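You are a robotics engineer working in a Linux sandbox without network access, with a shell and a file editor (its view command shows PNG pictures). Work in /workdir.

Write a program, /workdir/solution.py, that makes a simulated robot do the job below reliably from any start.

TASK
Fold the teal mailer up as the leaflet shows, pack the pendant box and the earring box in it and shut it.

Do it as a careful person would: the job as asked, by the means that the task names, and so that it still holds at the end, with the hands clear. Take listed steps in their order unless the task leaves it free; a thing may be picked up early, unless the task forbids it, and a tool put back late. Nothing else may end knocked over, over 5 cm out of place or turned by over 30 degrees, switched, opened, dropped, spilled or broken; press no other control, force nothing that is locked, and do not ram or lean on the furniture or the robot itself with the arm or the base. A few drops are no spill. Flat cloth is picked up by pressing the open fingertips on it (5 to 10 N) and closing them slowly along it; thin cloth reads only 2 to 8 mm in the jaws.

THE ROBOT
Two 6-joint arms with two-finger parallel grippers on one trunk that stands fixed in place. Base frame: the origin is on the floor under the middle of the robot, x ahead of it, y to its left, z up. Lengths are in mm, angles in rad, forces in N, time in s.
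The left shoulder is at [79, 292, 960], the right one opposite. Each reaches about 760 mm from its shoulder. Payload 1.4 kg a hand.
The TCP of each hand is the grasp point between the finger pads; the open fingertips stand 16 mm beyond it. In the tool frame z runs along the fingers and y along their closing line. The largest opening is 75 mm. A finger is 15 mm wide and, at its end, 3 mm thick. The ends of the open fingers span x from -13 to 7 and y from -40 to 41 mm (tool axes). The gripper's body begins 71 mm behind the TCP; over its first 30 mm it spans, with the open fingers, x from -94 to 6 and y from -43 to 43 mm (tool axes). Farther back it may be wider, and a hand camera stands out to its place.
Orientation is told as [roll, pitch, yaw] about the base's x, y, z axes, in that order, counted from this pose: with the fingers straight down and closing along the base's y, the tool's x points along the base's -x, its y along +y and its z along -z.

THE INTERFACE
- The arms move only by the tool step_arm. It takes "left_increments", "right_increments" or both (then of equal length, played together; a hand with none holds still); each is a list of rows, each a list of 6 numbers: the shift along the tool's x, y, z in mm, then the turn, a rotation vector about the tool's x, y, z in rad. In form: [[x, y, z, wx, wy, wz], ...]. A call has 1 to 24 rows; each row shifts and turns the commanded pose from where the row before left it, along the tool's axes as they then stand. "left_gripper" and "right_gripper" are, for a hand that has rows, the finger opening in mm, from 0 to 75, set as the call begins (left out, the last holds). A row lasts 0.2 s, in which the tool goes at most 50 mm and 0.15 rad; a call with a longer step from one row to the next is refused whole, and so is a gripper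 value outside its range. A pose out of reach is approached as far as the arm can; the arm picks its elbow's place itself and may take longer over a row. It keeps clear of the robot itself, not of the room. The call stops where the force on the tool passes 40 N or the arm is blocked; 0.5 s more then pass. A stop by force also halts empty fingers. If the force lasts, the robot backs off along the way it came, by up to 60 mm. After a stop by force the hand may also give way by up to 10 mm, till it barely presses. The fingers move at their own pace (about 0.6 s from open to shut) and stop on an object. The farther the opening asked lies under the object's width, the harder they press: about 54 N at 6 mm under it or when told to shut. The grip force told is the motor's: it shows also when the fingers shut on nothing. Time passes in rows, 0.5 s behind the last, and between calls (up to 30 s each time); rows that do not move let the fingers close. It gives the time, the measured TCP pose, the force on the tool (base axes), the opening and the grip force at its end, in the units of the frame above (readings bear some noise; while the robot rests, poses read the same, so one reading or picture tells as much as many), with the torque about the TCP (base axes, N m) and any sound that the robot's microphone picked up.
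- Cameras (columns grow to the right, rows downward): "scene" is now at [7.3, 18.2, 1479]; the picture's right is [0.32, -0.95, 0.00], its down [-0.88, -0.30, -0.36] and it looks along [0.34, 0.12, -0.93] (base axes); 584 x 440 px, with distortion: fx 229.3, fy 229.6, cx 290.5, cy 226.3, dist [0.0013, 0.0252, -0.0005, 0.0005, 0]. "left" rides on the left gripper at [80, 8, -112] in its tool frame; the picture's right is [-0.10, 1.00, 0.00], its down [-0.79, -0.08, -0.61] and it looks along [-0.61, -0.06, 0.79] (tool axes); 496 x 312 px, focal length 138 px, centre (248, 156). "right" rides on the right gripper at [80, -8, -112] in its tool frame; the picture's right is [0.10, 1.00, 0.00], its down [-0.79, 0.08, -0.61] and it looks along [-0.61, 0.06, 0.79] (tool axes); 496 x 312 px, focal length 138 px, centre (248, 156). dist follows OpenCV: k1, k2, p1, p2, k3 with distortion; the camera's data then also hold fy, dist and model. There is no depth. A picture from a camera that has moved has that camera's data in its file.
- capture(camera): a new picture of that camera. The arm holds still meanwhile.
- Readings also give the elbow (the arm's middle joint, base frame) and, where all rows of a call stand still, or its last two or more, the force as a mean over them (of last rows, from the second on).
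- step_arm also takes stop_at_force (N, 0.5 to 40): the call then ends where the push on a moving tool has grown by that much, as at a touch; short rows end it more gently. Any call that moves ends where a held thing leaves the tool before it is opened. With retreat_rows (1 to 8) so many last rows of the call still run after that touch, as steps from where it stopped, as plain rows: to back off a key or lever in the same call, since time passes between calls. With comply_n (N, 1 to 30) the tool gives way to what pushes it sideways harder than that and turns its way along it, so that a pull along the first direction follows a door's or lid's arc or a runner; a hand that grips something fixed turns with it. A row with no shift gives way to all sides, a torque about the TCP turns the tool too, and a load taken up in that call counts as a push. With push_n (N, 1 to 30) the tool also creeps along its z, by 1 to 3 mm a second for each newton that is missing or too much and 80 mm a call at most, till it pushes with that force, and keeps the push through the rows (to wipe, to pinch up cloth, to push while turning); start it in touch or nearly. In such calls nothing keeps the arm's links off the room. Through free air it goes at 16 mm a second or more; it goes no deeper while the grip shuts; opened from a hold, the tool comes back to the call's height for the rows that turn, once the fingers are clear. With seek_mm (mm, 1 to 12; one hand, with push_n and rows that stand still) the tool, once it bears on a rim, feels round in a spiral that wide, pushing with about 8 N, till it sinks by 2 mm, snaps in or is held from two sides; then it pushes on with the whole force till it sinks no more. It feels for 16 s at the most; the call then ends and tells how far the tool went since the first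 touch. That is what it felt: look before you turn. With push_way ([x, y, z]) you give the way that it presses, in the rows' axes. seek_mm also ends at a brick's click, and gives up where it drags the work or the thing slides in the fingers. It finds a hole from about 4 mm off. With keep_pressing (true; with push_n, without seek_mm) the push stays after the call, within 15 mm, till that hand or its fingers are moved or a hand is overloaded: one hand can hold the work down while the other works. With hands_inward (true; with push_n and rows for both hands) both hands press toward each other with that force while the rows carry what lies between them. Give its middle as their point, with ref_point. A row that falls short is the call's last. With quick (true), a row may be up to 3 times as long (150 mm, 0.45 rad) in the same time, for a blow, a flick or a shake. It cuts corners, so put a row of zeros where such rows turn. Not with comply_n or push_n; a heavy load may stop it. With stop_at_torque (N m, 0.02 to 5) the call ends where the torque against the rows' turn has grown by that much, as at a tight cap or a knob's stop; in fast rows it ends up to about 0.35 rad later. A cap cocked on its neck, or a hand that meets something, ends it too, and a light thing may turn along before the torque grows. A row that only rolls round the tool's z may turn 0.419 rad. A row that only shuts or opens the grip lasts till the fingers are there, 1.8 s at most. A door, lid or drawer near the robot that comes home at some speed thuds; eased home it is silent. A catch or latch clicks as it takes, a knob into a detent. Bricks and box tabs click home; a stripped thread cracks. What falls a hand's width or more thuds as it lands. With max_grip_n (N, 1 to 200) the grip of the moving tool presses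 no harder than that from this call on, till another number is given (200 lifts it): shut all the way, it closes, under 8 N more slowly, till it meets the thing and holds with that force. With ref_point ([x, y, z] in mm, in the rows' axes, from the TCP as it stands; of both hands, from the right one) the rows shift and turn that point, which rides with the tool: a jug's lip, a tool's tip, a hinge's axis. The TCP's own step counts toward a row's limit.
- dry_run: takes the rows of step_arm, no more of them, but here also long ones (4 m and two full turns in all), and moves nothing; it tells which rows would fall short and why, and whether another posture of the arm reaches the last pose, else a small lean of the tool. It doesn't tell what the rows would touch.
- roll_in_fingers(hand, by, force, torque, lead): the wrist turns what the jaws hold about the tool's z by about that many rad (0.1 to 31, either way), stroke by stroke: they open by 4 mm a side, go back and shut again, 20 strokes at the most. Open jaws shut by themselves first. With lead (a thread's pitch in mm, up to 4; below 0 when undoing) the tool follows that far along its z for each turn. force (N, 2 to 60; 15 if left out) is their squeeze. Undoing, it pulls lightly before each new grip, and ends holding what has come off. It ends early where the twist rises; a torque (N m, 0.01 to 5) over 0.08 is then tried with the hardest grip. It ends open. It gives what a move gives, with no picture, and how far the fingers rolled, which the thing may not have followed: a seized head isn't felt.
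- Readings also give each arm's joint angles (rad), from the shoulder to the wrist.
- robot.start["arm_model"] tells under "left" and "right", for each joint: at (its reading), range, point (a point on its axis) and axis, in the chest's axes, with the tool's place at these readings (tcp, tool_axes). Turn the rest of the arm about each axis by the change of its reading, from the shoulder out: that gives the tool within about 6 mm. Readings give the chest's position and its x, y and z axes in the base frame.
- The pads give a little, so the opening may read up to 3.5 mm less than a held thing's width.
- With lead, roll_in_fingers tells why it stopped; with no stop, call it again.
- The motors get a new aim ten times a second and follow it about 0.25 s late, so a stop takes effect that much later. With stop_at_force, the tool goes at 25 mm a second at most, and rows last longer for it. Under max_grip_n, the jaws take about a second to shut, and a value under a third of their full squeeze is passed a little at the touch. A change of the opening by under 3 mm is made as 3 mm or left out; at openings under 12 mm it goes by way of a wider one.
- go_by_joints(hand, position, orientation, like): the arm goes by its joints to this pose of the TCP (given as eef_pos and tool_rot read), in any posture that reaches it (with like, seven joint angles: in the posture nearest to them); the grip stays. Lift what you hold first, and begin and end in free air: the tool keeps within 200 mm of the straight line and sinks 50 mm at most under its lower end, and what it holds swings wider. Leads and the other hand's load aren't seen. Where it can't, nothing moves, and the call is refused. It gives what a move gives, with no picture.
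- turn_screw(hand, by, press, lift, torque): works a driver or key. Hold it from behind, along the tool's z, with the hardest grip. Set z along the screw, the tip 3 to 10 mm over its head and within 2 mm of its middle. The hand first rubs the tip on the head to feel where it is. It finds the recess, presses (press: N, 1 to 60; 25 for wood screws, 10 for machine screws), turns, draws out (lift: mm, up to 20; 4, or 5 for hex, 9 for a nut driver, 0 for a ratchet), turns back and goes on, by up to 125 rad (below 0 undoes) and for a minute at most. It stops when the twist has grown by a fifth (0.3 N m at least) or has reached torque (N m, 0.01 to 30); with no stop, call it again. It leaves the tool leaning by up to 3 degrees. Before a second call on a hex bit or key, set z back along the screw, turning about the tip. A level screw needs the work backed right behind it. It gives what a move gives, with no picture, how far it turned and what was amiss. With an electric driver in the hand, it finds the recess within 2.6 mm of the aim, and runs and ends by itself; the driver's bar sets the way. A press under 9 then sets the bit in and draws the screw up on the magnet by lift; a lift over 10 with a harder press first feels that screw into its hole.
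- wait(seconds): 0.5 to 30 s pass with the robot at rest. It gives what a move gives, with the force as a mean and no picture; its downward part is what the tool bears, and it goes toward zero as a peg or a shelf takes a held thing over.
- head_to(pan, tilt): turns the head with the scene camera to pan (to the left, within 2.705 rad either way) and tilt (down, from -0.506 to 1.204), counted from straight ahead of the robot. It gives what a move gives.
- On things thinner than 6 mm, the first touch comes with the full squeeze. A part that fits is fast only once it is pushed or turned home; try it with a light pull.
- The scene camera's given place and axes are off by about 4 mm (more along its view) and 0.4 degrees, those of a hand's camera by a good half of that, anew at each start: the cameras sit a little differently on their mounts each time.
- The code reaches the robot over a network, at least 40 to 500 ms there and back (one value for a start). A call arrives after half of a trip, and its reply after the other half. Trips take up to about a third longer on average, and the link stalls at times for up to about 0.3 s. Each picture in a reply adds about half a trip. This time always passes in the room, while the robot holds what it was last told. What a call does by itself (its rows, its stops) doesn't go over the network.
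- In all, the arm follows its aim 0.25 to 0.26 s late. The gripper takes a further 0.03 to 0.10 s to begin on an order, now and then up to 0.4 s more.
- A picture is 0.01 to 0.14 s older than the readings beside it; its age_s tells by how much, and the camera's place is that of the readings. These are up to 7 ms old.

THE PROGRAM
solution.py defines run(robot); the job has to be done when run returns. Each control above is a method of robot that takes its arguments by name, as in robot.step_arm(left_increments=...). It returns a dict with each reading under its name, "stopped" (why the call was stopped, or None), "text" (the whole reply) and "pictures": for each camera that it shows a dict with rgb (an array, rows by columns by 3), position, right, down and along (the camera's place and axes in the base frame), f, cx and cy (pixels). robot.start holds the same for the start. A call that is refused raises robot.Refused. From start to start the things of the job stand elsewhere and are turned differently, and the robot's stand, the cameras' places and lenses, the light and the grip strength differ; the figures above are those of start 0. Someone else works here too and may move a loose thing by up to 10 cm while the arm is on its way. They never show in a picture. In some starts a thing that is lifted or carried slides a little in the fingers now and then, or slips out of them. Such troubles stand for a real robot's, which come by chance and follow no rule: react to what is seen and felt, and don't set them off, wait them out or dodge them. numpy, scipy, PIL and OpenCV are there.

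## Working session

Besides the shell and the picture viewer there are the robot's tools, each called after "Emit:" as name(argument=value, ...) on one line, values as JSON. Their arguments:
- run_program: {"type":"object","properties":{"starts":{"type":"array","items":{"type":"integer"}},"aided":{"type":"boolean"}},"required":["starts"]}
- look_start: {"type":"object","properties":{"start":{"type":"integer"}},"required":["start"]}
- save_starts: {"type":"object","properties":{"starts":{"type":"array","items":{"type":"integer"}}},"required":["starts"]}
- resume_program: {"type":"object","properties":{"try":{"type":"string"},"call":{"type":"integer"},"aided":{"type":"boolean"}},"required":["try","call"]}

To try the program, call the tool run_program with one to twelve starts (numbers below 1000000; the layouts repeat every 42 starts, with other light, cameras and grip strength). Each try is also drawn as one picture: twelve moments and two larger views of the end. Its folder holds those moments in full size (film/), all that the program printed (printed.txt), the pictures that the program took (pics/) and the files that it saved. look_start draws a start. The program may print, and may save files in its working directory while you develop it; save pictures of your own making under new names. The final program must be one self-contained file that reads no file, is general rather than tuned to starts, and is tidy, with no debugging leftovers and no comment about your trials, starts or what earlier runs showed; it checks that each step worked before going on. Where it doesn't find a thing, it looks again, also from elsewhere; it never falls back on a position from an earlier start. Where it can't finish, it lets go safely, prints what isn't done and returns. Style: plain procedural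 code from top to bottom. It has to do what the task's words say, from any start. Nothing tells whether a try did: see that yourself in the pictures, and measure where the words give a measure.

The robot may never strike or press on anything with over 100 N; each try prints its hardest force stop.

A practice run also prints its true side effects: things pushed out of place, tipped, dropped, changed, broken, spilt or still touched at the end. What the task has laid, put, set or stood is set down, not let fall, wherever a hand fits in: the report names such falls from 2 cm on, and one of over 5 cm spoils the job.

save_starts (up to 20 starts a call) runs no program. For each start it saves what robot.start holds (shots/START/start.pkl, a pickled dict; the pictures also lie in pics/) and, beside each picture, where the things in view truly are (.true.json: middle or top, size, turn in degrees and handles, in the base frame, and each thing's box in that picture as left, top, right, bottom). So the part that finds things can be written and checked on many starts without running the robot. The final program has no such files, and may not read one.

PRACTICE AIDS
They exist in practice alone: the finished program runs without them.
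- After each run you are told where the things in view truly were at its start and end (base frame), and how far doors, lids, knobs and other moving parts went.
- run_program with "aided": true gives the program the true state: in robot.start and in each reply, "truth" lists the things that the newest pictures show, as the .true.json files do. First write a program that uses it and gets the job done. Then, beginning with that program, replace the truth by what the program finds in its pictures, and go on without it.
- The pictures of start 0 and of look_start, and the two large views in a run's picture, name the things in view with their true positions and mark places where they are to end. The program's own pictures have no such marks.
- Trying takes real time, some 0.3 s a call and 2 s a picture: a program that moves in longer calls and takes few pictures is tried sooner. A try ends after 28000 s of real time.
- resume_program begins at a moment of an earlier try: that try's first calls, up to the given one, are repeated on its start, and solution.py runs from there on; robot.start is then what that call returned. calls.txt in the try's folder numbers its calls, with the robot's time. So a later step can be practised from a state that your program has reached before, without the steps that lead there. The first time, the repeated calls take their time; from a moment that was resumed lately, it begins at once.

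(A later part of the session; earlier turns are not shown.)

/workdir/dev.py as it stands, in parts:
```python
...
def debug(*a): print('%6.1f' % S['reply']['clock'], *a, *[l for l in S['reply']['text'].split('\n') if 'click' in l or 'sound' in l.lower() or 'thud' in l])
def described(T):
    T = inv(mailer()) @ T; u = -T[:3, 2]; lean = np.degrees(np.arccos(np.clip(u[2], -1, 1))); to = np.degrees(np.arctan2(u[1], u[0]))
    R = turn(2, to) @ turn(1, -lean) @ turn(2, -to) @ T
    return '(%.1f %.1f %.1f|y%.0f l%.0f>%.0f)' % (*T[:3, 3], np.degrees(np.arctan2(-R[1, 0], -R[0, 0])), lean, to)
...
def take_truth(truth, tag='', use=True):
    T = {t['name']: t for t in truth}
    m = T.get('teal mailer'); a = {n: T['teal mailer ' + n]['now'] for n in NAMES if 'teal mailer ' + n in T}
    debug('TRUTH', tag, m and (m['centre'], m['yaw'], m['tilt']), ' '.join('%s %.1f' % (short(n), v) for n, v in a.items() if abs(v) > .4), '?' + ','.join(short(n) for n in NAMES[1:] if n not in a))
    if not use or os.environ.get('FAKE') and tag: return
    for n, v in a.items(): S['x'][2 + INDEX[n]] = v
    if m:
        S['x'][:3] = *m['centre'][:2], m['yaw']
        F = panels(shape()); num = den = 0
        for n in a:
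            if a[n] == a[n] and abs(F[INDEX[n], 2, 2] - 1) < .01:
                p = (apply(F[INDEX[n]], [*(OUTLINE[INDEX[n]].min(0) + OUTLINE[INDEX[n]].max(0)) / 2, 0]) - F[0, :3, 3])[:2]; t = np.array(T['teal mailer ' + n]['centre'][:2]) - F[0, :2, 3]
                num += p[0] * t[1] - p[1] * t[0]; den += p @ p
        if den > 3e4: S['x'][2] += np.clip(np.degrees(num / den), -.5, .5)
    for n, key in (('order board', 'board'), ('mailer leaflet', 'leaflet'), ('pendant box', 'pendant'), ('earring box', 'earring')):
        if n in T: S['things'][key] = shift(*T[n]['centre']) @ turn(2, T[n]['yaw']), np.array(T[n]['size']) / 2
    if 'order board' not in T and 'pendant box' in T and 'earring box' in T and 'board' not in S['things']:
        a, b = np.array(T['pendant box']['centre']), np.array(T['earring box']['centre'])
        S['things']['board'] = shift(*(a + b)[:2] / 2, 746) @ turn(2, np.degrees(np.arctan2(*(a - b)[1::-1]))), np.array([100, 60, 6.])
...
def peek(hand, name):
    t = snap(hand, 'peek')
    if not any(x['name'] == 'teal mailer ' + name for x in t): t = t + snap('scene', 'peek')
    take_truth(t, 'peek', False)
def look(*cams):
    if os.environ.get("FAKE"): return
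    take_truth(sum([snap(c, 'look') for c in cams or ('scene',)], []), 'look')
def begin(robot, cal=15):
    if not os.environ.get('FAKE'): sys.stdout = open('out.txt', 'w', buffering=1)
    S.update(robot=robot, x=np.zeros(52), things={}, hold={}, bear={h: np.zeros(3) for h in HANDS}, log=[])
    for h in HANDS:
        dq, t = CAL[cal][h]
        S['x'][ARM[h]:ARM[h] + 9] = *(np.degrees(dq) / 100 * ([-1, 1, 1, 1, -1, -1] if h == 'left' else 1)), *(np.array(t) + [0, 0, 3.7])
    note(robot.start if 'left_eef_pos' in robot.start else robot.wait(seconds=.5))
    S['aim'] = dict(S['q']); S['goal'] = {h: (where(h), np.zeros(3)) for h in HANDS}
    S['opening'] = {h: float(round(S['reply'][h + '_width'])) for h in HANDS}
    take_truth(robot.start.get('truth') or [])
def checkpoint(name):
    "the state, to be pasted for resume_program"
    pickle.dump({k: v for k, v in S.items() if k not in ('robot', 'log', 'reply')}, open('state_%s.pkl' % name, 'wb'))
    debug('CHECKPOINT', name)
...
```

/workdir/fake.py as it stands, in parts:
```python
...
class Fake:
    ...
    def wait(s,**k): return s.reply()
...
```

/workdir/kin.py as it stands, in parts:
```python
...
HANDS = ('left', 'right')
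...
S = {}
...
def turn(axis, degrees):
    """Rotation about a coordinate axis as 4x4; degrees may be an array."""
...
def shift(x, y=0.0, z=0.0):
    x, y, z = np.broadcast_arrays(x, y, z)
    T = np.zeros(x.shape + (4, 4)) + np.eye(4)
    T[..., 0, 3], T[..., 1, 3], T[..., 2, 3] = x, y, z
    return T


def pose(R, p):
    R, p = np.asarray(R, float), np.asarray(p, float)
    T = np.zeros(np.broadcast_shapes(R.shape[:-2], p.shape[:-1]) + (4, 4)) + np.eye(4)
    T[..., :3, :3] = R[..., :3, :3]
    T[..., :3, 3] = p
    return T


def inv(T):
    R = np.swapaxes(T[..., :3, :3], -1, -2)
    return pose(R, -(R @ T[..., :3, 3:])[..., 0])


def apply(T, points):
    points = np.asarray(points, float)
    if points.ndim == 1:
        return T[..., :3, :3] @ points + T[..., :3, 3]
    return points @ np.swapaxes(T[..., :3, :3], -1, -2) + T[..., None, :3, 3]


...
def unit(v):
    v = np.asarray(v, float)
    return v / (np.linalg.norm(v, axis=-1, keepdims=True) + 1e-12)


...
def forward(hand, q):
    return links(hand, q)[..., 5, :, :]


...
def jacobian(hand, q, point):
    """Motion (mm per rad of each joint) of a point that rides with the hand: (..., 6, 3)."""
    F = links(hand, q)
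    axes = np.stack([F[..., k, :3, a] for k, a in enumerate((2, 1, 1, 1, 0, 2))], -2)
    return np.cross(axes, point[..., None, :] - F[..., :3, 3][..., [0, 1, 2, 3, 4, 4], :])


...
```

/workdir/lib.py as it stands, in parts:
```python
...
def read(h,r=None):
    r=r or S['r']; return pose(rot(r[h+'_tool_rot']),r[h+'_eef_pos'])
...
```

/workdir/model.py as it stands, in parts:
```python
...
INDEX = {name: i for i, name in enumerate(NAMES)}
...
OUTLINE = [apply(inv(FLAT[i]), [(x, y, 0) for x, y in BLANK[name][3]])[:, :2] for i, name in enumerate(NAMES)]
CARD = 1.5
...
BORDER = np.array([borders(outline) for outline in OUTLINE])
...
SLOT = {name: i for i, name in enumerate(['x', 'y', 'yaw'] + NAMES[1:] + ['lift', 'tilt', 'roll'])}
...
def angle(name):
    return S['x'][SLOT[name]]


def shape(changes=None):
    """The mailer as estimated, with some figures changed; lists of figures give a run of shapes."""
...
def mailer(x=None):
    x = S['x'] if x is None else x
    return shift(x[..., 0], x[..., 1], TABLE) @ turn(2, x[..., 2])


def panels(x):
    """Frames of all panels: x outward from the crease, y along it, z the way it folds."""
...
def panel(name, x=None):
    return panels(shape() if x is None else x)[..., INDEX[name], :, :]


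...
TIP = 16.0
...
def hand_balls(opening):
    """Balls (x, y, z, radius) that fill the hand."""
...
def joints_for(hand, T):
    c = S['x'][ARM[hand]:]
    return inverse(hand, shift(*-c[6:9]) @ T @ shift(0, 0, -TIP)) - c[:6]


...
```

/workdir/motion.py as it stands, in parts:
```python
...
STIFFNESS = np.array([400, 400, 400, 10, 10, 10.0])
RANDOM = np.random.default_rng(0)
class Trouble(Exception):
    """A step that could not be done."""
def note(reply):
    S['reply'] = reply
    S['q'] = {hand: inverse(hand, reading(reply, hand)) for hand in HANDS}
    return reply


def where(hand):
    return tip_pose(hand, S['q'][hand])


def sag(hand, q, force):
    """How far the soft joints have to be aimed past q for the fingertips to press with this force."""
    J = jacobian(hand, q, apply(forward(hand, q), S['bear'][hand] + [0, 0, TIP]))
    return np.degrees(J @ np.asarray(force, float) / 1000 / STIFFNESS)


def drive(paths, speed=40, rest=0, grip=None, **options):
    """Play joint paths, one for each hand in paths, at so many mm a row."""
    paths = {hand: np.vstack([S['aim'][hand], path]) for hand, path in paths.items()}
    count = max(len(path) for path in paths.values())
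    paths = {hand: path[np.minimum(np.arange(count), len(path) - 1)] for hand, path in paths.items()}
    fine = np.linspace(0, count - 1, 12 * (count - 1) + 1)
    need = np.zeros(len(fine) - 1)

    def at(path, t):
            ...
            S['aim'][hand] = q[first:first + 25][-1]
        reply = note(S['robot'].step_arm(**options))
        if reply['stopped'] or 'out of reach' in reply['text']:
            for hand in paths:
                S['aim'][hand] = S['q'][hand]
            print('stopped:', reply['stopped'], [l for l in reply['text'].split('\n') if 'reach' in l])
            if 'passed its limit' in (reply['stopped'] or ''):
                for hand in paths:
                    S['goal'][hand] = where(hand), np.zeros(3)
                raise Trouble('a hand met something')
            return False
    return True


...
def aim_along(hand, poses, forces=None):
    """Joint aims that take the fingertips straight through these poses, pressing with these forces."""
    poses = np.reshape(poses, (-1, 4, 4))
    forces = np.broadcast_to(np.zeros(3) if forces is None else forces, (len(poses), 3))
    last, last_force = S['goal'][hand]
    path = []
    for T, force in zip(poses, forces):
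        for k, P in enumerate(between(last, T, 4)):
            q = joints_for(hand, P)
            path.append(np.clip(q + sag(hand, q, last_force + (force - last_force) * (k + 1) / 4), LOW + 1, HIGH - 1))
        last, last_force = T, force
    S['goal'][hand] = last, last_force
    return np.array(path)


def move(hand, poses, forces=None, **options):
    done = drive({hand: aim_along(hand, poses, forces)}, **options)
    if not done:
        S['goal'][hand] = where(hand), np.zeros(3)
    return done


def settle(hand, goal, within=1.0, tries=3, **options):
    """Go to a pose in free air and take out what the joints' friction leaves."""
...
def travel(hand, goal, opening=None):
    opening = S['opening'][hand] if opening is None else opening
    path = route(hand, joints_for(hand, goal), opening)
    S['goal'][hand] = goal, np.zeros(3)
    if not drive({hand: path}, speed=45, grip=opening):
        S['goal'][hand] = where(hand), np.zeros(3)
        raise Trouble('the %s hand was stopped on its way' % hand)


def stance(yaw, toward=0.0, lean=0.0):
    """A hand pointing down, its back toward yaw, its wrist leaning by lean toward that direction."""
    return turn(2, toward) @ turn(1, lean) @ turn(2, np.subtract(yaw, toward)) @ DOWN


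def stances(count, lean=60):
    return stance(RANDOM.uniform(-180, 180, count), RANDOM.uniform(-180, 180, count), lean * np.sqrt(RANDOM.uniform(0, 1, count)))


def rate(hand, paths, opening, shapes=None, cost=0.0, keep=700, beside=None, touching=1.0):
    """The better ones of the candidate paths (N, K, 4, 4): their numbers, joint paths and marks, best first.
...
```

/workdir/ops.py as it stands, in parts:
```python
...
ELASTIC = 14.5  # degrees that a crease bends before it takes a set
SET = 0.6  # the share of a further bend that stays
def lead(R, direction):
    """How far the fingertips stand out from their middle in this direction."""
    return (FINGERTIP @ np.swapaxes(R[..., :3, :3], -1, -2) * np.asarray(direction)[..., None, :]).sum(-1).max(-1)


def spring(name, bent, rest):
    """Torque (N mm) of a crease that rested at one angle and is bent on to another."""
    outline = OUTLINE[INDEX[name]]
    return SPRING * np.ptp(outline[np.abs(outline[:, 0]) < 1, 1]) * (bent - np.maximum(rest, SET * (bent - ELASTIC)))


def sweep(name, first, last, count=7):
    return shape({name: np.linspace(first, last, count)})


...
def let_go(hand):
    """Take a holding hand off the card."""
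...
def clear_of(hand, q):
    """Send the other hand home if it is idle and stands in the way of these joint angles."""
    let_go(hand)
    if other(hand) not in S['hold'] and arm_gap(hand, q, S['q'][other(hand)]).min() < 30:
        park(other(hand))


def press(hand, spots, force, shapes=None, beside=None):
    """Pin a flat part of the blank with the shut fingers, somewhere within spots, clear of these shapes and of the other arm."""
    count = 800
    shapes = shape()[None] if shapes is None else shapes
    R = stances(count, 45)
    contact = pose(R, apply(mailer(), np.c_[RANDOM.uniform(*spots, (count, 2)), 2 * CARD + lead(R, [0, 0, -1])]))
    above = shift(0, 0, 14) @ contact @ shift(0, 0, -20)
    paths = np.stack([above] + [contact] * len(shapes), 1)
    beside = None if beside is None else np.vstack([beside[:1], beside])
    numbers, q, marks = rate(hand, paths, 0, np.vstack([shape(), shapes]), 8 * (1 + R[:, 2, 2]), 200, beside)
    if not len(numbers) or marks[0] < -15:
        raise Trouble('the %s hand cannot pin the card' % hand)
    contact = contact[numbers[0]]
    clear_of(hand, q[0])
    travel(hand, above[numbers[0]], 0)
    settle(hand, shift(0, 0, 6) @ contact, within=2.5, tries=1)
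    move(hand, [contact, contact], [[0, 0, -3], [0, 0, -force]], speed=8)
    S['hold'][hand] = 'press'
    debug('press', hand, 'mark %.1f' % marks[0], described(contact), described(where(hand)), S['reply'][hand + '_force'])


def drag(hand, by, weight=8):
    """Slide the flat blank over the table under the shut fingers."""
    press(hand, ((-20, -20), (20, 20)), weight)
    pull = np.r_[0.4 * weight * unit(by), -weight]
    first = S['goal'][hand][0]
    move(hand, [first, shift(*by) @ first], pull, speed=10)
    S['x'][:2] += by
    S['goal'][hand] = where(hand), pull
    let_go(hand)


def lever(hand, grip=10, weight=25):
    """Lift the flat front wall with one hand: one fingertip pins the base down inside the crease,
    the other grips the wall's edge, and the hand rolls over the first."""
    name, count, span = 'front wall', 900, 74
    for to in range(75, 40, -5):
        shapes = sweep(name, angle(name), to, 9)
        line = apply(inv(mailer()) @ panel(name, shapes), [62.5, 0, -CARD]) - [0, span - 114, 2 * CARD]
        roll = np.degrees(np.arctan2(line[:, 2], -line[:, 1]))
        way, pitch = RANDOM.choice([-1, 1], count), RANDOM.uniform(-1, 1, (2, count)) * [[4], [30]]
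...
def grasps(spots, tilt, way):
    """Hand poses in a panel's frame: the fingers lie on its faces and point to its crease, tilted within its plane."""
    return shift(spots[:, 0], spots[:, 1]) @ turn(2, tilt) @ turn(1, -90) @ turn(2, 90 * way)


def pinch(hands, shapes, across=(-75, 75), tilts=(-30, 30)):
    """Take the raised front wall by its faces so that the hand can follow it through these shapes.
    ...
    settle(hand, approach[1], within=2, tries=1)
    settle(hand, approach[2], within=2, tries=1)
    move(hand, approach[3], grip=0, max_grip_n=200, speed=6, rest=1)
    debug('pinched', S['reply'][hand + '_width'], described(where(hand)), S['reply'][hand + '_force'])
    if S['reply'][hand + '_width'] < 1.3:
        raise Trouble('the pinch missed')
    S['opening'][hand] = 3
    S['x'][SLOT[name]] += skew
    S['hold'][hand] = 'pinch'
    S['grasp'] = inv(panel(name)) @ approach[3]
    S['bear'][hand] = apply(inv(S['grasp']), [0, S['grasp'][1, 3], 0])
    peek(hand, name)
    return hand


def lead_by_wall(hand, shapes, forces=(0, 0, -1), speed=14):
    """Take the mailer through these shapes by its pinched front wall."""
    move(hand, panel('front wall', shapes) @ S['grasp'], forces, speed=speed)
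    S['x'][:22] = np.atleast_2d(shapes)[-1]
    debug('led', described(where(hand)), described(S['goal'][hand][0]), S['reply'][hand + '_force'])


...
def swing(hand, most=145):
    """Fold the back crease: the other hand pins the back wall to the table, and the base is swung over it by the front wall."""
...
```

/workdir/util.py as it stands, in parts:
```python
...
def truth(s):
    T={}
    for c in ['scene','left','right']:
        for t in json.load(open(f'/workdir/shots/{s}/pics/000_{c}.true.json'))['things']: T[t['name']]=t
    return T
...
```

```bash
cd /workdir; cat > tmp/feas.py <<'E'
import sys; sys.path.insert(0,'/workdir')
from ops import *
import ops
S.update(x=np.zeros(52),things={},hold={},opening={'left':3,'right':3})
def pinch_mark(hand, shapes, across=(-75, 75), tilts=(-30, 30)):
    name, count, best = 'front wall', 600, -99
    first = angle(name)
    for skew in (0, 8, 16, 24) if first < 60 else (0,):
        spots, tilt = RANDOM.uniform((32, across[0]), (38, across[1]), (count, 2)), RANDOM.uniform(*tilts, count)
        held = grasps(spots, tilt, RANDOM.choice([-1, 1], count))
        run = np.vstack([shape({name: first + skew}), shapes])
        frames = panel(name, run)
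        arc = frames @ held[:, None]
        opening = 32 + 28 * np.sin(np.radians(skew))
        start = shift(*(apply(panel(name), [48, 0, 0]) - apply(frames[0], [48, 0, 0]))) @ arc[:, 0]
        approach = np.stack([start @ shift(0, 0, -50), start @ shift(0, 0, -33), start, arc[:, 0]], 1)
        cost = 0.05 * np.abs(tilt - np.mean(tilts)) + 0.15 * skew + 20 * (np.abs(spots[:, 1] + 15 * np.tan(np.radians(tilt))) < 22)
        numbers, q, marks = rate(hand, arc, 3, run, cost, 30)
        if len(numbers):
            some, near, more = rate(hand, approach[numbers, :3], opening, None, 14 - marks, 20,touching=.4)
            if len(some): best=max(best,more[0])
    return best
if __name__=='__main__':
  for yaw in (-15,-30,-45,-60,-75,-85):
    print('yaw',yaw,'  pinch@28 L/R | swing L')
    for x in (300,350,400,450,500):
        row=''
        for y in (0,60,120,180):
            S['x'][:22]=0;S['x'][:3]=x,y,yaw;S['x'][3]=28
            a=[pinch_mark(h,shape({'front wall':[65]})) for h in HANDS]
            S['x'][3]=35;most=145
            tilt = np.array([0,30,60,85,115,most]);wall = np.interp(tilt, [0, 16, 60, 100, most], [50, 36, 2, 8, 2])
            up = shape({'tilt': tilt, 'back wall': tilt, 'front wall': wall})
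            tilt = np.array([88,30,0]);down = shape({'tilt': tilt, 'back wall': np.maximum(tilt, 88), 'front wall': np.interp(tilt, [0, 88, most], [100, 12, 2])})
            b=pinch_mark('left',np.vstack([up,down]),(25,75))
            row+='   %3.0f/%3.0f|%3.0f'%(*a,b)
        print(x,row)
E
python3 tmp/feas.py
```

```text
yaw -15   pinch@28 L/R | swing L
300    -99/  4|-99   -99/  4|-40   -99/  4|  2    -1/  2|-11
350    -99/  5|-99   -99/  5|  3   -99/  4|  5    -3/  2|  7
400    -99/  5|-99   -15/  5|  3    -2/  5|  6    -1/  3|  7
450    -99/  5|-99    -4/  5|  2    -2/  5|  6     2/  3|  6
500    -99/  5|-99    -4/  5|-99     1/  5|  4     2/  2|-99
yaw -30   pinch@28 L/R | swing L
300    -99/-14|-99   -99/ -5|-99   -96/-24|-99   -27/-47|-99
350    -99/  4|-17   -99/  2| -0    -6/  1|-15    -1/  3|-21
400     -6/  5|  3    -6/  4|  6    -2/  3|  3    -0/  2|-99
450     -3/  5|  2    -1/  5|-22     1/  1|-99     4/  3|-99
500     -2/  5|-99     2/  4|-99     3/  3|-99     4/  2|-99
yaw -45   pinch@28 L/R | swing L
300    -99/-99|-99   -99/-99|-99   -99/-99|-99   -99/-99|-99
350    -99/-18|-92   -75/-15|-99    -7/-19|-99    -6/-31|-99
400     -8/  2|-99    -4/  2|-99     0/  2|-99     2/  3|-99
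450     -1/  2|-99     2/  2|-99     4/  3|-99     4/  2|-99
500      3/  2|-99     4/  3|-99     5/  2|-99     5/  2|-99
yaw -60   pinch@28 L/R | swing L
300    -99/-99|-99   -99/-99|-99   -99/-99|-99   -99/-99|-99
350    -99/-91|-99   -91/-92|-99   -91/-92|-99   -88/-91|-99
400     -1/ -2|-99    -0/ -1|-99    -1/ -1|-99     0/ -1|-99
450      2/  1|-99     5/ -0|-99     4/ -0|-99     5/  2|-99
500      5/  2|-99     5/  2|-99     5/  2|-99     5/  1|-99
yaw -75   pinch@28 L/R | swing L
300    -99/-99|-99   -99/-99|-99   -99/-99|-99   -99/-99|-99
350    -99/-99|-99   -99/-99|-99   -99/-99|-99   -99/-99|-99
400    -12/-41|-99    -2/-88|-99   -10/-79|-99   -21/-78|-99
450      0/ -1|-99    -0/ -0|-99     0/ -0|-99    -0/ -0|-99
500      3/  1|-99     5/  1|-99     5/  1|-99     3/  2|-99
yaw -85   pinch@28 L/R | swing L
300    -99/-99|-99   -99/-99|-99   -99/-99|-99   -99/-99|-99
350    -99/-99|-99   -99/-99|-99   -99/-99|-99   -99/-99|-99
400    -74/-99|-99   -75/-99|-99   -84/-99|-99   -99/-99|-99
450     -0/ -1|-99    -1/ -1|-99    -0/  0|-99    -0/  0|-99
500      2/  1|-99     2/  1|-99     3/  2|-99     2/  3|-99
```

```bash
cd /workdir
python3 - <<'E'
o=open('ops.py').read()
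a=o.index('def press(');b=o.index('def lever(')
o=o[:a]+'''def press(hand, spots, force, shapes=None, beside=None):
    """Pin a flat part of the blank with the shut fingers, somewhere within spots, clear of these shapes and of the other arm."""
    count = 800
    shapes = shape()[None] if shapes is None else shapes
    R = stances(count, 45)
    places = np.c_[RANDOM.uniform(*spots, (count, 2)), 2 * CARD + lead(R, [0, 0, -1])]
    contact = pose(R, apply(mailer(), places))
    above = shift(0, 0, 14) @ contact @ shift(0, 0, -20)
    paths = np.stack([above] + [pose(R, apply(mailer(x), places)) for x in shapes], 1)
    beside = None if beside is None else np.vstack([beside[:1], beside])
    numbers, q, marks = rate(hand, paths, 0, np.vstack([shape(), shapes]), 8 * (1 + R[:, 2, 2]), 200, beside)
    if not len(numbers) or marks[0] < -15:
        raise Trouble('the %s hand cannot pin the card' % hand)
    contact = contact[numbers[0]]
    clear_of(hand, q[0])
    travel(hand, above[numbers[0]], 0)
    settle(hand, shift(0, 0, 6) @ contact, within=2.5, tries=1)
    move(hand, [contact, contact], [[0, 0, -3], [0, 0, -force]], speed=8)
    S['hold'][hand] = 'press'
    debug('press', hand, 'mark %.1f' % marks[0], described(contact), described(where(hand)), S['reply'][hand + '_force'])
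    return q[0, 1:]


def toward(target, count=5):
    return shape({key: np.linspace(angle(key), value, count) for key, value in zip(('x', 'y', 'yaw'), target)})


def slide(target, weight=8):
    """Slide the flat blank to another place (x, y, yaw) under both hands."""
    q = press('left', ((-185, -15), (-125, 15)), weight, toward(target))
    press('right', ((125, -15), (185, 15)), weight, toward(target), q)
    for _ in range(3):
        paths = {}
        for hand in HANDS:
            track = apply(mailer(toward(target)) @ inv(mailer()), where(hand)[:3, 3])
            track[:, 2] = S['goal'][hand][0][2, 3]
            pull = 0.4 * weight * unit(np.gradient(track, axis=0)) - [0, 0, weight]
            paths[hand] = aim_along(hand, pose(S['goal'][hand][0], track), pull)
        drive(paths, speed=12)
        S['x'][:3] = target
        look('left', 'right', 'scene')
        if np.linalg.norm((S['x'][:3] - target) * [1, 1, 3]) < 12:
            break
    for hand in HANDS:
        S['goal'][hand] = pose(S['goal'][hand][0], [*where(hand)[:2, 3], S['goal'][hand][0][2, 3]]), S['goal'][hand][1]
        let_go(hand)


'''+o[b:]
open('ops.py','w').write(o)
E
cat > x1.py <<'E'
from dev import *
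def job(robot):
    begin(robot)
    slide((385, 100, -18))
    look('left', 'scene')
    lever('left')
    look('left', 'scene')
    if angle('front wall') < 18: return
    checkpoint('a')
    swing('left')
    look('left', 'right', 'scene')
    checkpoint('b')
    note(robot.wait(seconds=30))
    look('left', 'right', 'scene')
E
./mk.sh kin.py model.py motion.py ops.py dev.py x1.py; python3 fake.py 15 | sed 's/?.*//'
```

```text
   0.0 TRUTH  ([446.0, 45.0, 741.0], -75.0, 0)  
   5.7 press left mark 14.7 (-125.6 -12.6 3.5|y138 l6>74) (-125.6 -12.6 3.5|y138 l6>74) [0, 0, 0]
  11.4 press right mark 14.4 (156.7 -2.8 4.1|y3 l10>-30) (156.7 -2.8 4.1|y3 l10>-30) [0, 0, 0]
  20.1 lever left 75 mark 6.405884919575285 (-36.7 -77.0 1.5|y-0 l2>-95) (-36.8 -84.2 4.1|y0 l6>-92) (-36.7 -54.6 32.7|y2 l64>94)
  31.3 touch [1.2 3.8 0. ] (-36.8 -73.2 4.1|y0 l6>-92) [0, 0, 0]
  34.3 gripped 59.0 0 (-36.7 -75.0 1.5|y-0 l2>-95) [0, 0, 0]
  37.8 rolled 59.0 (-36.7 -52.6 32.7|y2 l64>94) (-36.7 -52.6 32.7|y2 l64>94) [0, 0, 0]
  37.8 TRUTH peek ([446.0, 45.0, 741.0], -75.0, 0)  
  41.2 CHECKPOINT a
Traceback (most recent call last):
  File "solution.py", line 754, in run
    try: job(robot)
         ~~~^^^^^^^
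  File "solution.py", line 766, in job
    swing('left')
    ~~~~~^^^^^^^^
  File "solution.py", line 683, in swing
    pinch([hand], np.vstack([up[[0, 3, 5, 7, 9, 11]], down[[3, 6, 8]]]), sorted([25 * SIDE[hand], 75 * SIDE[hand]]))
    ~~~~~^^^^^^^^^^^^^^^^^^^^^^^^^^^^^^^^^^^^^^^^^^^^^^^^^^^^^^^^^^^^^^^^^^^^^^^^^^^^^^^^^^^^^^^^^^^^^^^^^^^^^^^^^^^
  File "solution.py", line 636, in pinch
    raise Trouble('no hand can take the ' + name)
Trouble: no hand can take the front wall
calls 20 cpu 1
```

```bash
cd /workdir; python3 - <<'E'
d=open('dev.py').read()
d=d.replace("    if 'order board' not in T","""    if 'mailer leaflet' in T:
        t = T['mailer leaflet']
        S['things']['leaflet'] = shift(*t['centre']) @ turn(2, t['yaw']) @ turn(0, 54) @ shift(0, 0, -58), np.array([210, 164, 60.])
    if 'order board' not in T""")
open('dev.py','w').write(d)
E
./mk.sh kin.py model.py motion.py ops.py dev.py x1.py; python3 fake.py 15 | sed 's/?.*//' | tail -22 | cut -c1-170
```

```text
  31.3 touch [1.2 3.8 0. ] (-36.8 -73.2 4.1|y0 l6>-92) [0, 0, 0]
  34.3 gripped 59.0 0 (-36.7 -75.0 1.5|y-0 l2>-95) [0, 0, 0]
  37.8 rolled 59.0 (-36.7 -52.6 32.7|y2 l64>94) (-36.7 -52.6 32.7|y2 l64>94) [0, 0, 0]
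  37.8 TRUTH peek ([446.0, 45.0, 741.0], -75.0, 0)  
  41.2 CHECKPOINT a
  41.2 pinch left mark 6.1 skew 0 opening 32 (49.8 -81.5 23.0|y-15 l59>-125)
  48.8 pinched 2.6 (49.8 -81.5 23.0|y-15 l59>-125) [0, 0, 0]
  48.8 TRUTH peek ([446.0, 45.0, 741.0], -75.0, 0)  
Traceback (most recent call last):
  File "solution.py", line 757, in run
    try: job(robot)
         ~~~^^^^^^^
  File "solution.py", line 769, in job
    swing('left')
    ~~~~~^^^^^^^^
  File "solution.py", line 689, in swing
    press(other(hand), ((side[0], 98), (side[1], 104)), 16, up[[0, 4, 7]], q[[0, 4, 7]])
    ~~~~~^^^^^^^^^^^^^^^^^^^^^^^^^^^^^^^^^^^^^^^^^^^^^^^^^^^^^^^^^^^^^^^^^^^^^^^^^^^^^^^
  File "solution.py", line 523, in press
    raise Trouble('the %s hand cannot pin the card' % hand)
Trouble: the right hand cannot pin the card
calls 24 cpu 1
```

```bash
cd /workdir; cat > tmp/feas2.py <<'E'
from feas import *
for yaw in (20,5,-10,-25,-45):
    print('yaw',yaw,' most swing R')
    for x in (320,370,420,470):
        row=''
        for y in (-60,0,60,120,180):
            S['x'][:22]=0;S['x'][:3]=x,y,yaw;S['x'][3]=35
            for most in (150,140,130,120,110,100):
                tilt = np.linspace(0,most,6);wall = np.interp(tilt, [0, 16, 60, 100, 145], [50, 36, 2, 2, 2])
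                up = shape({'tilt': tilt, 'back wall': tilt, 'front wall': wall})
                b=pinch_mark('right',up,(-75,75),(-50,50))
                if b>-3: break
            row+='   %3d|%3.0f'%(most,b)
        print(x,row)
E
cd tmp; python3 feas2.py
```

```text
yaw 20  most swing R
320    120|  4   110|  7   100|  6   100|-49   100|-99
370    120|  7   110|  8   110|  5   100|  3   100|-98
420    130|  5   130| -2   120| -3   100|  4   100|-52
470    150| -0   140| -1   120|  2   110| -1   100|-14
yaw 5  most swing R
320    110|  7   100|  6   100|-36   100|-99   100|-99
370    110|  6   100|  6   100|-34   100|-99   100|-99
420    120|  1   110|  1   100|  4   100|-99   100|-99
470    120|  4   110|  1   100|  3   100|-99   100|-99
yaw -10  most swing R
320    100|  6   100|-36   100|-99   100|-99   100|-99
370    100|  7   100|-18   100|-99   100|-99   100|-99
420    100|  6   100| -4   100|-99   100|-99   100|-99
470    100|  6   100| -4   100|-99   100|-99   100|-99
yaw -25  most swing R
320    100|-88   100|-99   100|-99   100|-99   100|-99
370    100| -2   100|-99   100|-99   100|-99   100|-99
420    100|-87   100|-99   100|-99   100|-99   100|-99
470    100| -8   100|-99   100|-99   100|-99   100|-99
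yaw -45  most swing R
320    100|-99   100|-99   100|-99   100|-99   100|-99
370    100|-99   100|-99   100|-99   100|-99   100|-99
420    100|-99   100|-99   100|-99   100|-99   100|-99
470    100|-99   100|-99   100|-99   100|-99   100|-99
```

```bash
cd /workdir; python3 - <<'E'
import util,numpy as np
from model import *
out=[]
for s in range(42):
    T=util.truth(s)
    m=T['teal mailer'];x=np.zeros(22);x[:3]=*m['centre'][:2],m['yaw'];F=panels(x)
    P=np.vstack([apply(F[i],np.c_[OUTLINE[i],0*OUTLINE[i][:,0]]) for i in range(17)])
    e=(P[:,0]+P[:,1]).min()-42
    b=[T[n]['centre'][:2] for n in('pendant box','earring box') if n in T]
    d=[int(min(np.hypot(p[0]-60,p[1]-y) for y in(300,-300))) for p in b]
    out.append((int(e),s,int(m['centre'][0]),int(m['centre'][1]),int(m['yaw']),d))
for o in sorted(out): print(o,end='; ')
E
cat tmp/top.py | head -30; python3 tmp/top.py 27 21 34 0 11 40 2>&1 | tail -3
```

```text
(103, 11, 251, 101, -23, [586, 597]); (117, 14, 362, -5, -28, [501, 584]); (120, 10, 327, 35, -63, [558, 649]); (123, 26, 334, 66, -80, [628, 545]); (130, 0, 285, 130, -8, [578, 508]); (134, 7, 350, 20, -60, [589, 678]); (138, 25, 305, 92, -75, [453, 536]); (140, 6, 353, 25, -29, [547, 631]); (145, 32, 280, 71, -44, [565, 512]); (146, 20, 436, -36, -19, [632, 714]); (156, 1, 372, 20, -30, [674, 587]); (162, 16, 331, 112, -9, [568, 621]); (164, 38, 400, 17, -20, [620, 534]); (165, 22, 389, 6, -57, [667, 586]); (166, 18, 326, 109, -78, [571, 630]); (170, 35, 353, 47, -57, [581, 641]); (171, 30, 279, 146, -19, [487, 566]); (182, 40, 300, 110, -34, [499, 584]); (183, 8, 271, 140, -34, [636, 565]); (186, 13, 375, 57, -65, [674, 697]); (188, 36, 341, 59, -49, [658, 623]); (195, 19, 351, 82, -61, [617, 683]); (198, 23, 398, 44, -64, [668, 627]); (199, 28, 366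, 82, -67, [616, 673]); (208, 9, 311, 123, -55, [549, 628]); (214, 4, 350, 74, -48, [687, 634]); (215, 24, 329, 103, -39, [632, 615]); (232, 15, 446, 45, -75, [617, 623]); (233, 21, 439, 67, -11, [567, 658]); (241, 31, 373, 104, -30, [571, 578]); (244, 2, 351, 150, -73, [319, 405]); (245, 37, 380, 134, -12, [637, 548]); (246, 12, 372, 84, -42, [595, 649]); (250, 39, 416, 74, -62, [706, 617]); (271, 33, 357, 122, -47, [653, 578]); (283, 17, 416, 91, -36, [582, 665]); (294, 3, 360, 166, -58, [274, 322]); (300, 29, 448, 69, -51, [701, 612]); (304, 5, 401, 195, -84, [480, 417]); (310, 34, 409, 157, -18, [615, 702]); (315, 41, 442, 131, -74, [484, 404]); (328, 27, 492, 124, -7, [682, 703]); import sys; sys.path.insert(0,'/workdir')
from util import *
ims=[]
for s in map(int,sys.argv[1:]):
    st=start(s);row=[]
    for c in ('scene','left','right'):
        p=st['pictures'][c]
        X,Y=np.meshgrid(np.arange(950,50,-3.),np.arange(650,-550,-3.),indexing='ij')
        P=np.stack([X,Y,X*0+740],-1)
        uv=proj(p,P).astype(np.float32)
        uv[(P-p['position'])@np.array(p['along'])<20]=-9
        im=cv2.remap(p['rgb'],uv[...,0],uv[...,1],cv2.INTER_LINEAR)[...,::-1].copy()
        for x in range(100,950,100): cv2.line(im,(0,int((950-x)/3)),(6,int((950-x)/3)),(0,255,255))
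        for x in range(200,950,200):
            for y in range(-400,650,200): cv2.circle(im,(int((650-y)/3),int((950-x)/3)),1,(0,0,255),-1)
        cv2.putText(im,str(s),(10,14),0,.5,(0,255,255),1)
        row.append(im)
    ims.append(np.hstack(row))
cv2.imwrite('/workdir/tmp/a.png',np.vstack(ims))
```

View /workdir/tmp/a.png

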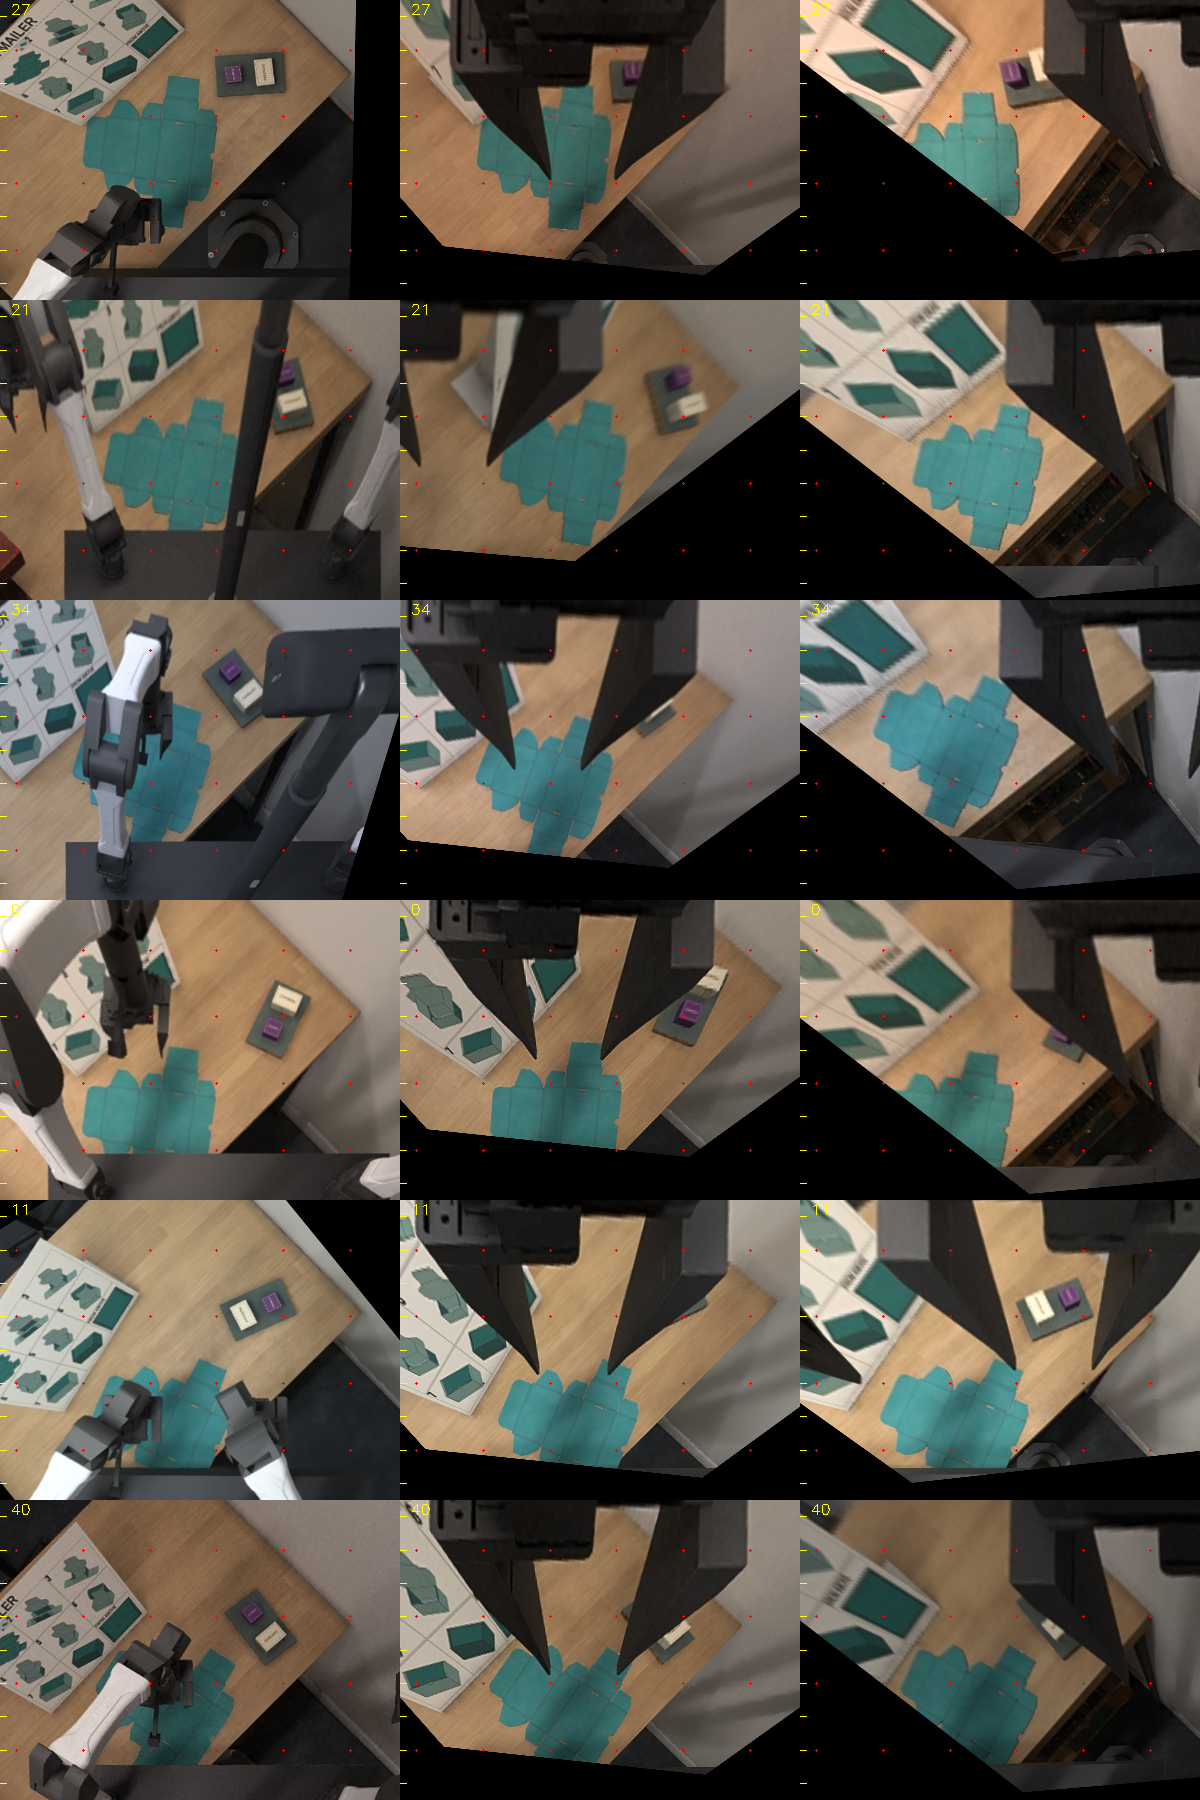

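```bash
cd /workdir
python3 - <<'E'
m=open('motion.py').read()
a=m.index('def sag(');b=m.index('def drive(')
m=m[:a]+'''def sag(hand, q, load):
    """How far the soft joints have to be aimed past q for the hand to exert a load: force (N) and torque (N mm)."""
    J = jacobian(hand, q, apply(forward(hand, q), S['bear'][hand] + [0, 0, TIP]))
    return np.degrees(J @ load / 1000 / STIFFNESS)


'''+m[b:]
m=m.replace("""    forces = np.broadcast_to(np.zeros(3) if forces is None else forces, (len(poses), 3))
""","""    loads = np.zeros((len(poses), 6))
    if forces is not None:
        loads[:, :np.shape(forces)[-1]] = forces
""").replace("zip(poses, forces)","zip(poses, loads)")
m=m.replace("where(hand), np.zeros(3)","where(hand), np.zeros(6)").replace("goal, np.zeros(3)","goal, np.zeros(6)")
open('motion.py','w').write(m)
k=open('kin.py').read()
k=k.replace('''    """Motion (mm per rad of each joint) of a point that rides with the hand: (..., 6, 3)."""''','''    """Motion and turn, per rad of each joint, of a point that rides with the hand: (..., 6, 6)."""''')
k=k.replace("    return np.cross(axes, point[..., None, :] - F[..., :3, 3][..., [0, 1, 2, 3, 4, 4], :])","    return np.concatenate([np.cross(axes, point[..., None, :] - F[..., :3, 3][..., [0, 1, 2, 3, 4, 4], :]), axes], -1)")
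open('kin.py','w').write(k)
d=open('dev.py').read()
d=d.replace("(where(h), np.zeros(3))","(where(h), np.zeros(6))")
open('dev.py','w').write(d)
o=open('ops.py').read()
a=o.index('def lead_by_wall(')
o=o[:a]+'''def wall_loads(shapes, forces):
    """What a hand that pinches the front wall has to exert in these shapes: the forces and the crease's spring."""
    shapes = np.atleast_2d(shapes)
    torque = spring('front wall', shapes[:, SLOT['front wall']], S['rest'])
    return np.c_[np.zeros((len(shapes), 3)) + forces, -torque[:, None] * panel('front wall', shapes)[:, :3, 1]]


def lead_by_wall(hand, shapes, forces=(0, 0, -2), speed=14):
    """Take the mailer through these shapes by its pinched front wall."""
    move(hand, panel('front wall', shapes) @ S['grasp'], wall_loads(shapes, forces), speed=speed)
    S['x'][:22] = np.atleast_2d(shapes)[-1]
    S['rest'] = max(S['rest'], SET * (np.atleast_2d(shapes)[:, SLOT['front wall']].max() - ELASTIC))
    debug('led', described(where(hand)), described(S['goal'][hand][0]), S['reply'][hand + '_force'])


def carried(R, frames, share):
    """Stances (N) that turn along with a panel (K frames) by a share of its turn: (N, K)."""
    spin = Rotation.from_matrix(frames[1:, :3, :3] @ np.swapaxes(frames[:-1, :3, :3], 1, 2)).as_rotvec()
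    spin = np.cumsum(np.vstack([np.zeros(3), spin]), 0)
    turns = Rotation.from_rotvec((share[:, None, None] * spin).reshape(-1, 3)).as_matrix()
    return pose(turns.reshape(len(R), -1, 3, 3) @ R[:, None, :3, :3], np.zeros(3))


def touching_paths(name, shapes, spots, R, way=1):
    """Paths that lead the shut fingers, in stances R (N, K), against spots (N, K) of a panel; way is +1 for its outer face.
    Also gives how far the fingertips' middle stays off the panel."""
    frames = panel(name, shapes)
    local = inv(frames) @ pose(R, (frames @ shift(spots[..., 0], spots[..., 1]))[..., :3, 3])
    balls = hand_balls(0)[:42]
    c = apply(local, balls[:, :3])
    outside = (c[..., :2] @ BORDER[INDEX[name], :, :2].T + BORDER[INDEX[name], :, 2]).max(-1)
    depth = way * c[..., 2] + CARD + np.sqrt(np.maximum(balls[:, 3] ** 2 - np.maximum(outside, 0) ** 2, 0))
    back = np.where(outside < balls[:, 3], depth, 0).max(-1)
    return frames @ shift(0, 0, -way * back) @ local, back


def raise_back(most=146):
    """The right hand lifts the blank by its front wall, the left gets under the back wall and pushes it over."""
    rest = angle('front wall')
    bent = np.array([44, 56, 70, 85, 100, 115, 130, most])
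    shapes = shape({'back wall': bent, 'front wall': np.interp(bent, [85, 130], [90, 36])})
    lifted = shape({'front wall': 41, 'tilt': -16, 'lift': 95})
    upright = sweep('front wall', rest + 16, 90, 4)
    pinch(['right'], np.vstack([upright[-1], lifted, shapes[-1]]))
    lead_by_wall('right', upright)
    note(S['robot'].wait(seconds=6))
    S['rest'] = 50
    peek('right', 'front wall')
    count = 3000
    toward = S['x'][2] + RANDOM.uniform(50, 140, count)
    R = stance(toward + RANDOM.choice([-90, 90], count) + RANDOM.uniform(-15, 15, count), toward, RANDOM.uniform(64, 85, count))
    R = carried(R, panel('back wall', shapes), RANDOM.uniform(0.4, 0.9, count))
    spots = np.stack(np.broadcast_arrays(np.interp(bent, [44, 100], [60, 50]), RANDOM.uniform(-40, 40, (count, 1))), -1)
    arcs, back = touching_paths('back wall', shapes, spots, R)
    beside = joints_for('right', panel('front wall', shapes) @ S['grasp'])
    numbers, q, marks = rate('left', arcs, 0, shapes, 0.5 * np.maximum(back.max(1) - 7, 0), 300, beside)
    arc = arcs[numbers[0]]
    debug('back', marks[0], described(arc[0]), described(arc[-1]))
    lead_by_wall('right', np.linspace(shape({'front wall': 50}), lifted, 4), (0, 0, 0.5))
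    peek('right', 'front wall')
    travel('left', arc[0], 0)
    settle('left', arc[0], within=2.5, tries=1)
    peek('left', 'back wall')
    normals = panel('back wall', shapes)[:, :3, 2]
    forces = normals * (spring('back wall', bent, 0) / spots[0, :, 0])[:, None]
    move('left', arc[0], forces[0] / 2)
    lead_by_wall('right', np.linspace(lifted, shapes[0], 5), -forces[0] * np.linspace(0, 1, 5)[:, None] - [0, 0, 2])
    peek('right', 'back wall')
    holding = wall_loads(shapes, -forces * [1, 1, 0] * np.interp(bent, [100, most], [1, 0.5])[:, None] - np.maximum(forces * [0, 0, 1], 0) - [0, 0, 3])
    walls = panel('front wall', shapes) @ S['grasp']
    for part in ([0, 1, 2], [3, 4], [5, 6, 7]):
        drive({'left': aim_along('left', arc[part], forces[part]), 'right': aim_along('right', walls[part], holding[part])}, speed=12)
        S['x'][:22] = shapes[part[-1]]
        debug('pushed', bent[part[-1]], described(where('left')), described(arc[part[-1]]), described(where('right')), described(walls[part[-1]]))
        peek('right', 'back wall')
    note(S['robot'].wait(seconds=10))
    part = [6, 5, 4, 3]
    fade = np.array([0.6, 0.35, 0.1, 0])[:, None]
    holding[part, :3] *= fade
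    drive({'left': aim_along('left', arc[part], forces[part] * fade), 'right': aim_along('right', walls[part], holding[part])}, speed=16)
    move('left', shift(*(-20 * normals[3])) @ arc[3] @ shift(0, 0, -30), speed=20)
    S['x'][:22] = shape({'back wall': 88, 'front wall': 90})
    peek('right', 'back wall')
'''
o=o.replace("    S['hold'][hand] = 'pinch'\n","    S['hold'][hand], S['rest'] = 'pinch', first\n")
o=o.replace("pull = 0.4 * weight * unit(np.gradient(track, axis=0)) - [0, 0, weight]","pull = 0.4 * weight * unit(np.gradient(track, axis=0)) - [0, 0, weight]")
open('ops.py','w').write(o)
E
cat > x1.py <<'E'
from dev import *
def job(robot):
    begin(robot)
    slide((395, 70, -18))
    look('left', 'scene')
    lever('left')
    look('left', 'scene')
    if angle('front wall') < 18: return
    checkpoint('a')
    raise_back()
    look('left', 'right', 'scene')
    checkpoint('b')
    note(robot.wait(seconds=30))
    look('left', 'right', 'scene')
E
./mk.sh kin.py model.py motion.py ops.py dev.py x1.py; python3 fake.py 15 | sed 's/?.*//' | grep -v TRUTH | cut -c1-190
```

```text
   5.5 press left mark 14.7 (-125.1 -7.1 3.7|y-0 l6>-30) (-125.1 -7.1 3.7|y-0 l6>-30) [0, 0, 0]
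  10.8 press right mark 14.1 (165.3 -13.4 5.4|y119 l23>-54) (165.3 -13.4 5.4|y119 l23>-54) [0, 0, 0]
  18.9 lever left 75 mark 6.455439086141738 (-72.8 -77.0 1.5|y0 l2>-90) (-72.8 -84.2 4.1|y-0 l6>-90) (-72.8 -54.6 32.4|y1 l64>92)
  27.3 touch [1.2 3.8 0. ] (-72.8 -73.2 4.1|y-0 l6>-90) [0, 0, 0]
  30.5 gripped 59.0 0 (-72.8 -75.0 1.5|y0 l2>-90) [0, 0, 0]
  34.0 rolled 59.0 (-72.8 -52.6 32.4|y1 l64>92) (-72.8 -52.6 32.4|y1 l64>92) [0, 0, 0]
  37.4 CHECKPOINT a
Traceback (most recent call last):
  File "solution.py", line 798, in run
    try: job(robot)
         ~~~^^^^^^^
  File "solution.py", line 810, in job
    raise_back()
    ~~~~~~~~~~^^
  File "solution.py", line 701, in raise_back
    pinch(['right'], np.vstack([upright[-1], lifted, shapes[-1]]))
    ~~~~~^^^^^^^^^^^^^^^^^^^^^^^^^^^^^^^^^^^^^^^^^^^^^^^^^^^^^^^^^
  File "solution.py", line 638, in pinch
    raise Trouble('no hand can take the ' + name)
Trouble: no hand can take the front wall
calls 20 cpu 1
```

```bash
cd /workdir; cat > tmp/feas2.py <<'E'
from feas import *
for yaw in (0,-15,-30):
    print('yaw',yaw,' right: upright | psi25 lift95 | psi35 lift 95 | psi 36 ground | all (35)')
    for x in (360,400,440,480):
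        row=''
        for y in (0,55,110):
            S['x'][:22]=0;S['x'][:3]=x,y,yaw;S['x'][3]=35
            L=[shape({'front wall':[90]}),shape({'front wall':[41],'tilt':-16,'lift':95}),shape({'front wall':[51],'tilt':-16,'lift':95}),shape({'front wall':[36]})]
            L.append(np.vstack([L[0],L[2],L[3]]))
            row+='     '+'|'.join('%3.0f'%pinch_mark('right',l,tilts=(-40,40)) for l in L)
        print(x,row)
E
cd tmp; python3 feas2.py
```

```text
yaw 0  right: upright | psi25 lift95 | psi35 lift 95 | psi 36 ground | all (35)
360       10| 10| 10| 10|  9      10| 10| 10| 10| 10       8| 10| 10| 10|  8
400       10| 10| 10|  9| 10       9| 10| 10| 10| 10       8| 10| 10| 10|  8
440       10| 10| 10| 10| 10      10| 10| 10| 10| 10       8| 10| 10| 10|  7
480       10| 10| 10| 10| 10      10| 10| 10| 10| 10       7| 10| 10| 10|  5
yaw -15  right: upright | psi25 lift95 | psi35 lift 95 | psi 36 ground | all (35)
360       10| 10| 10| 10|  8       8|  9| 10|  9|  7       7| 10| 10| 10|-53
400       10| 10|  9| 10| 10       7| 10| 10| 10|  5       5|  9| 10| 10|-99
440        8| 10| 10| 10|  8       6| 10| 10| 10|  2       5| 10| 10| 10|-99
480        8| 10| 10| 10|  8       7| 10| 10| 10|-99       5| 10| 10| 10|-99
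yaw -30  right: upright | psi25 lift95 | psi35 lift 95 | psi 36 ground | all (35)
360        7| 10|  9|  9|  6       7| 10|  7| 10| -4       6| 10| 10|  8|-99
400        6|  9|  9|  9|  5       7|  9|  9|  9|-95       6|  9| 10| 10|-99
440        7| 10| 10| 10| -1       6|  8| 10| 10|-99       5| 10| 10| 10|-99
480        6| 10| 10| 10|-63       6| 10| 10| 10|-99       5| 10| 10| 10|-99
```

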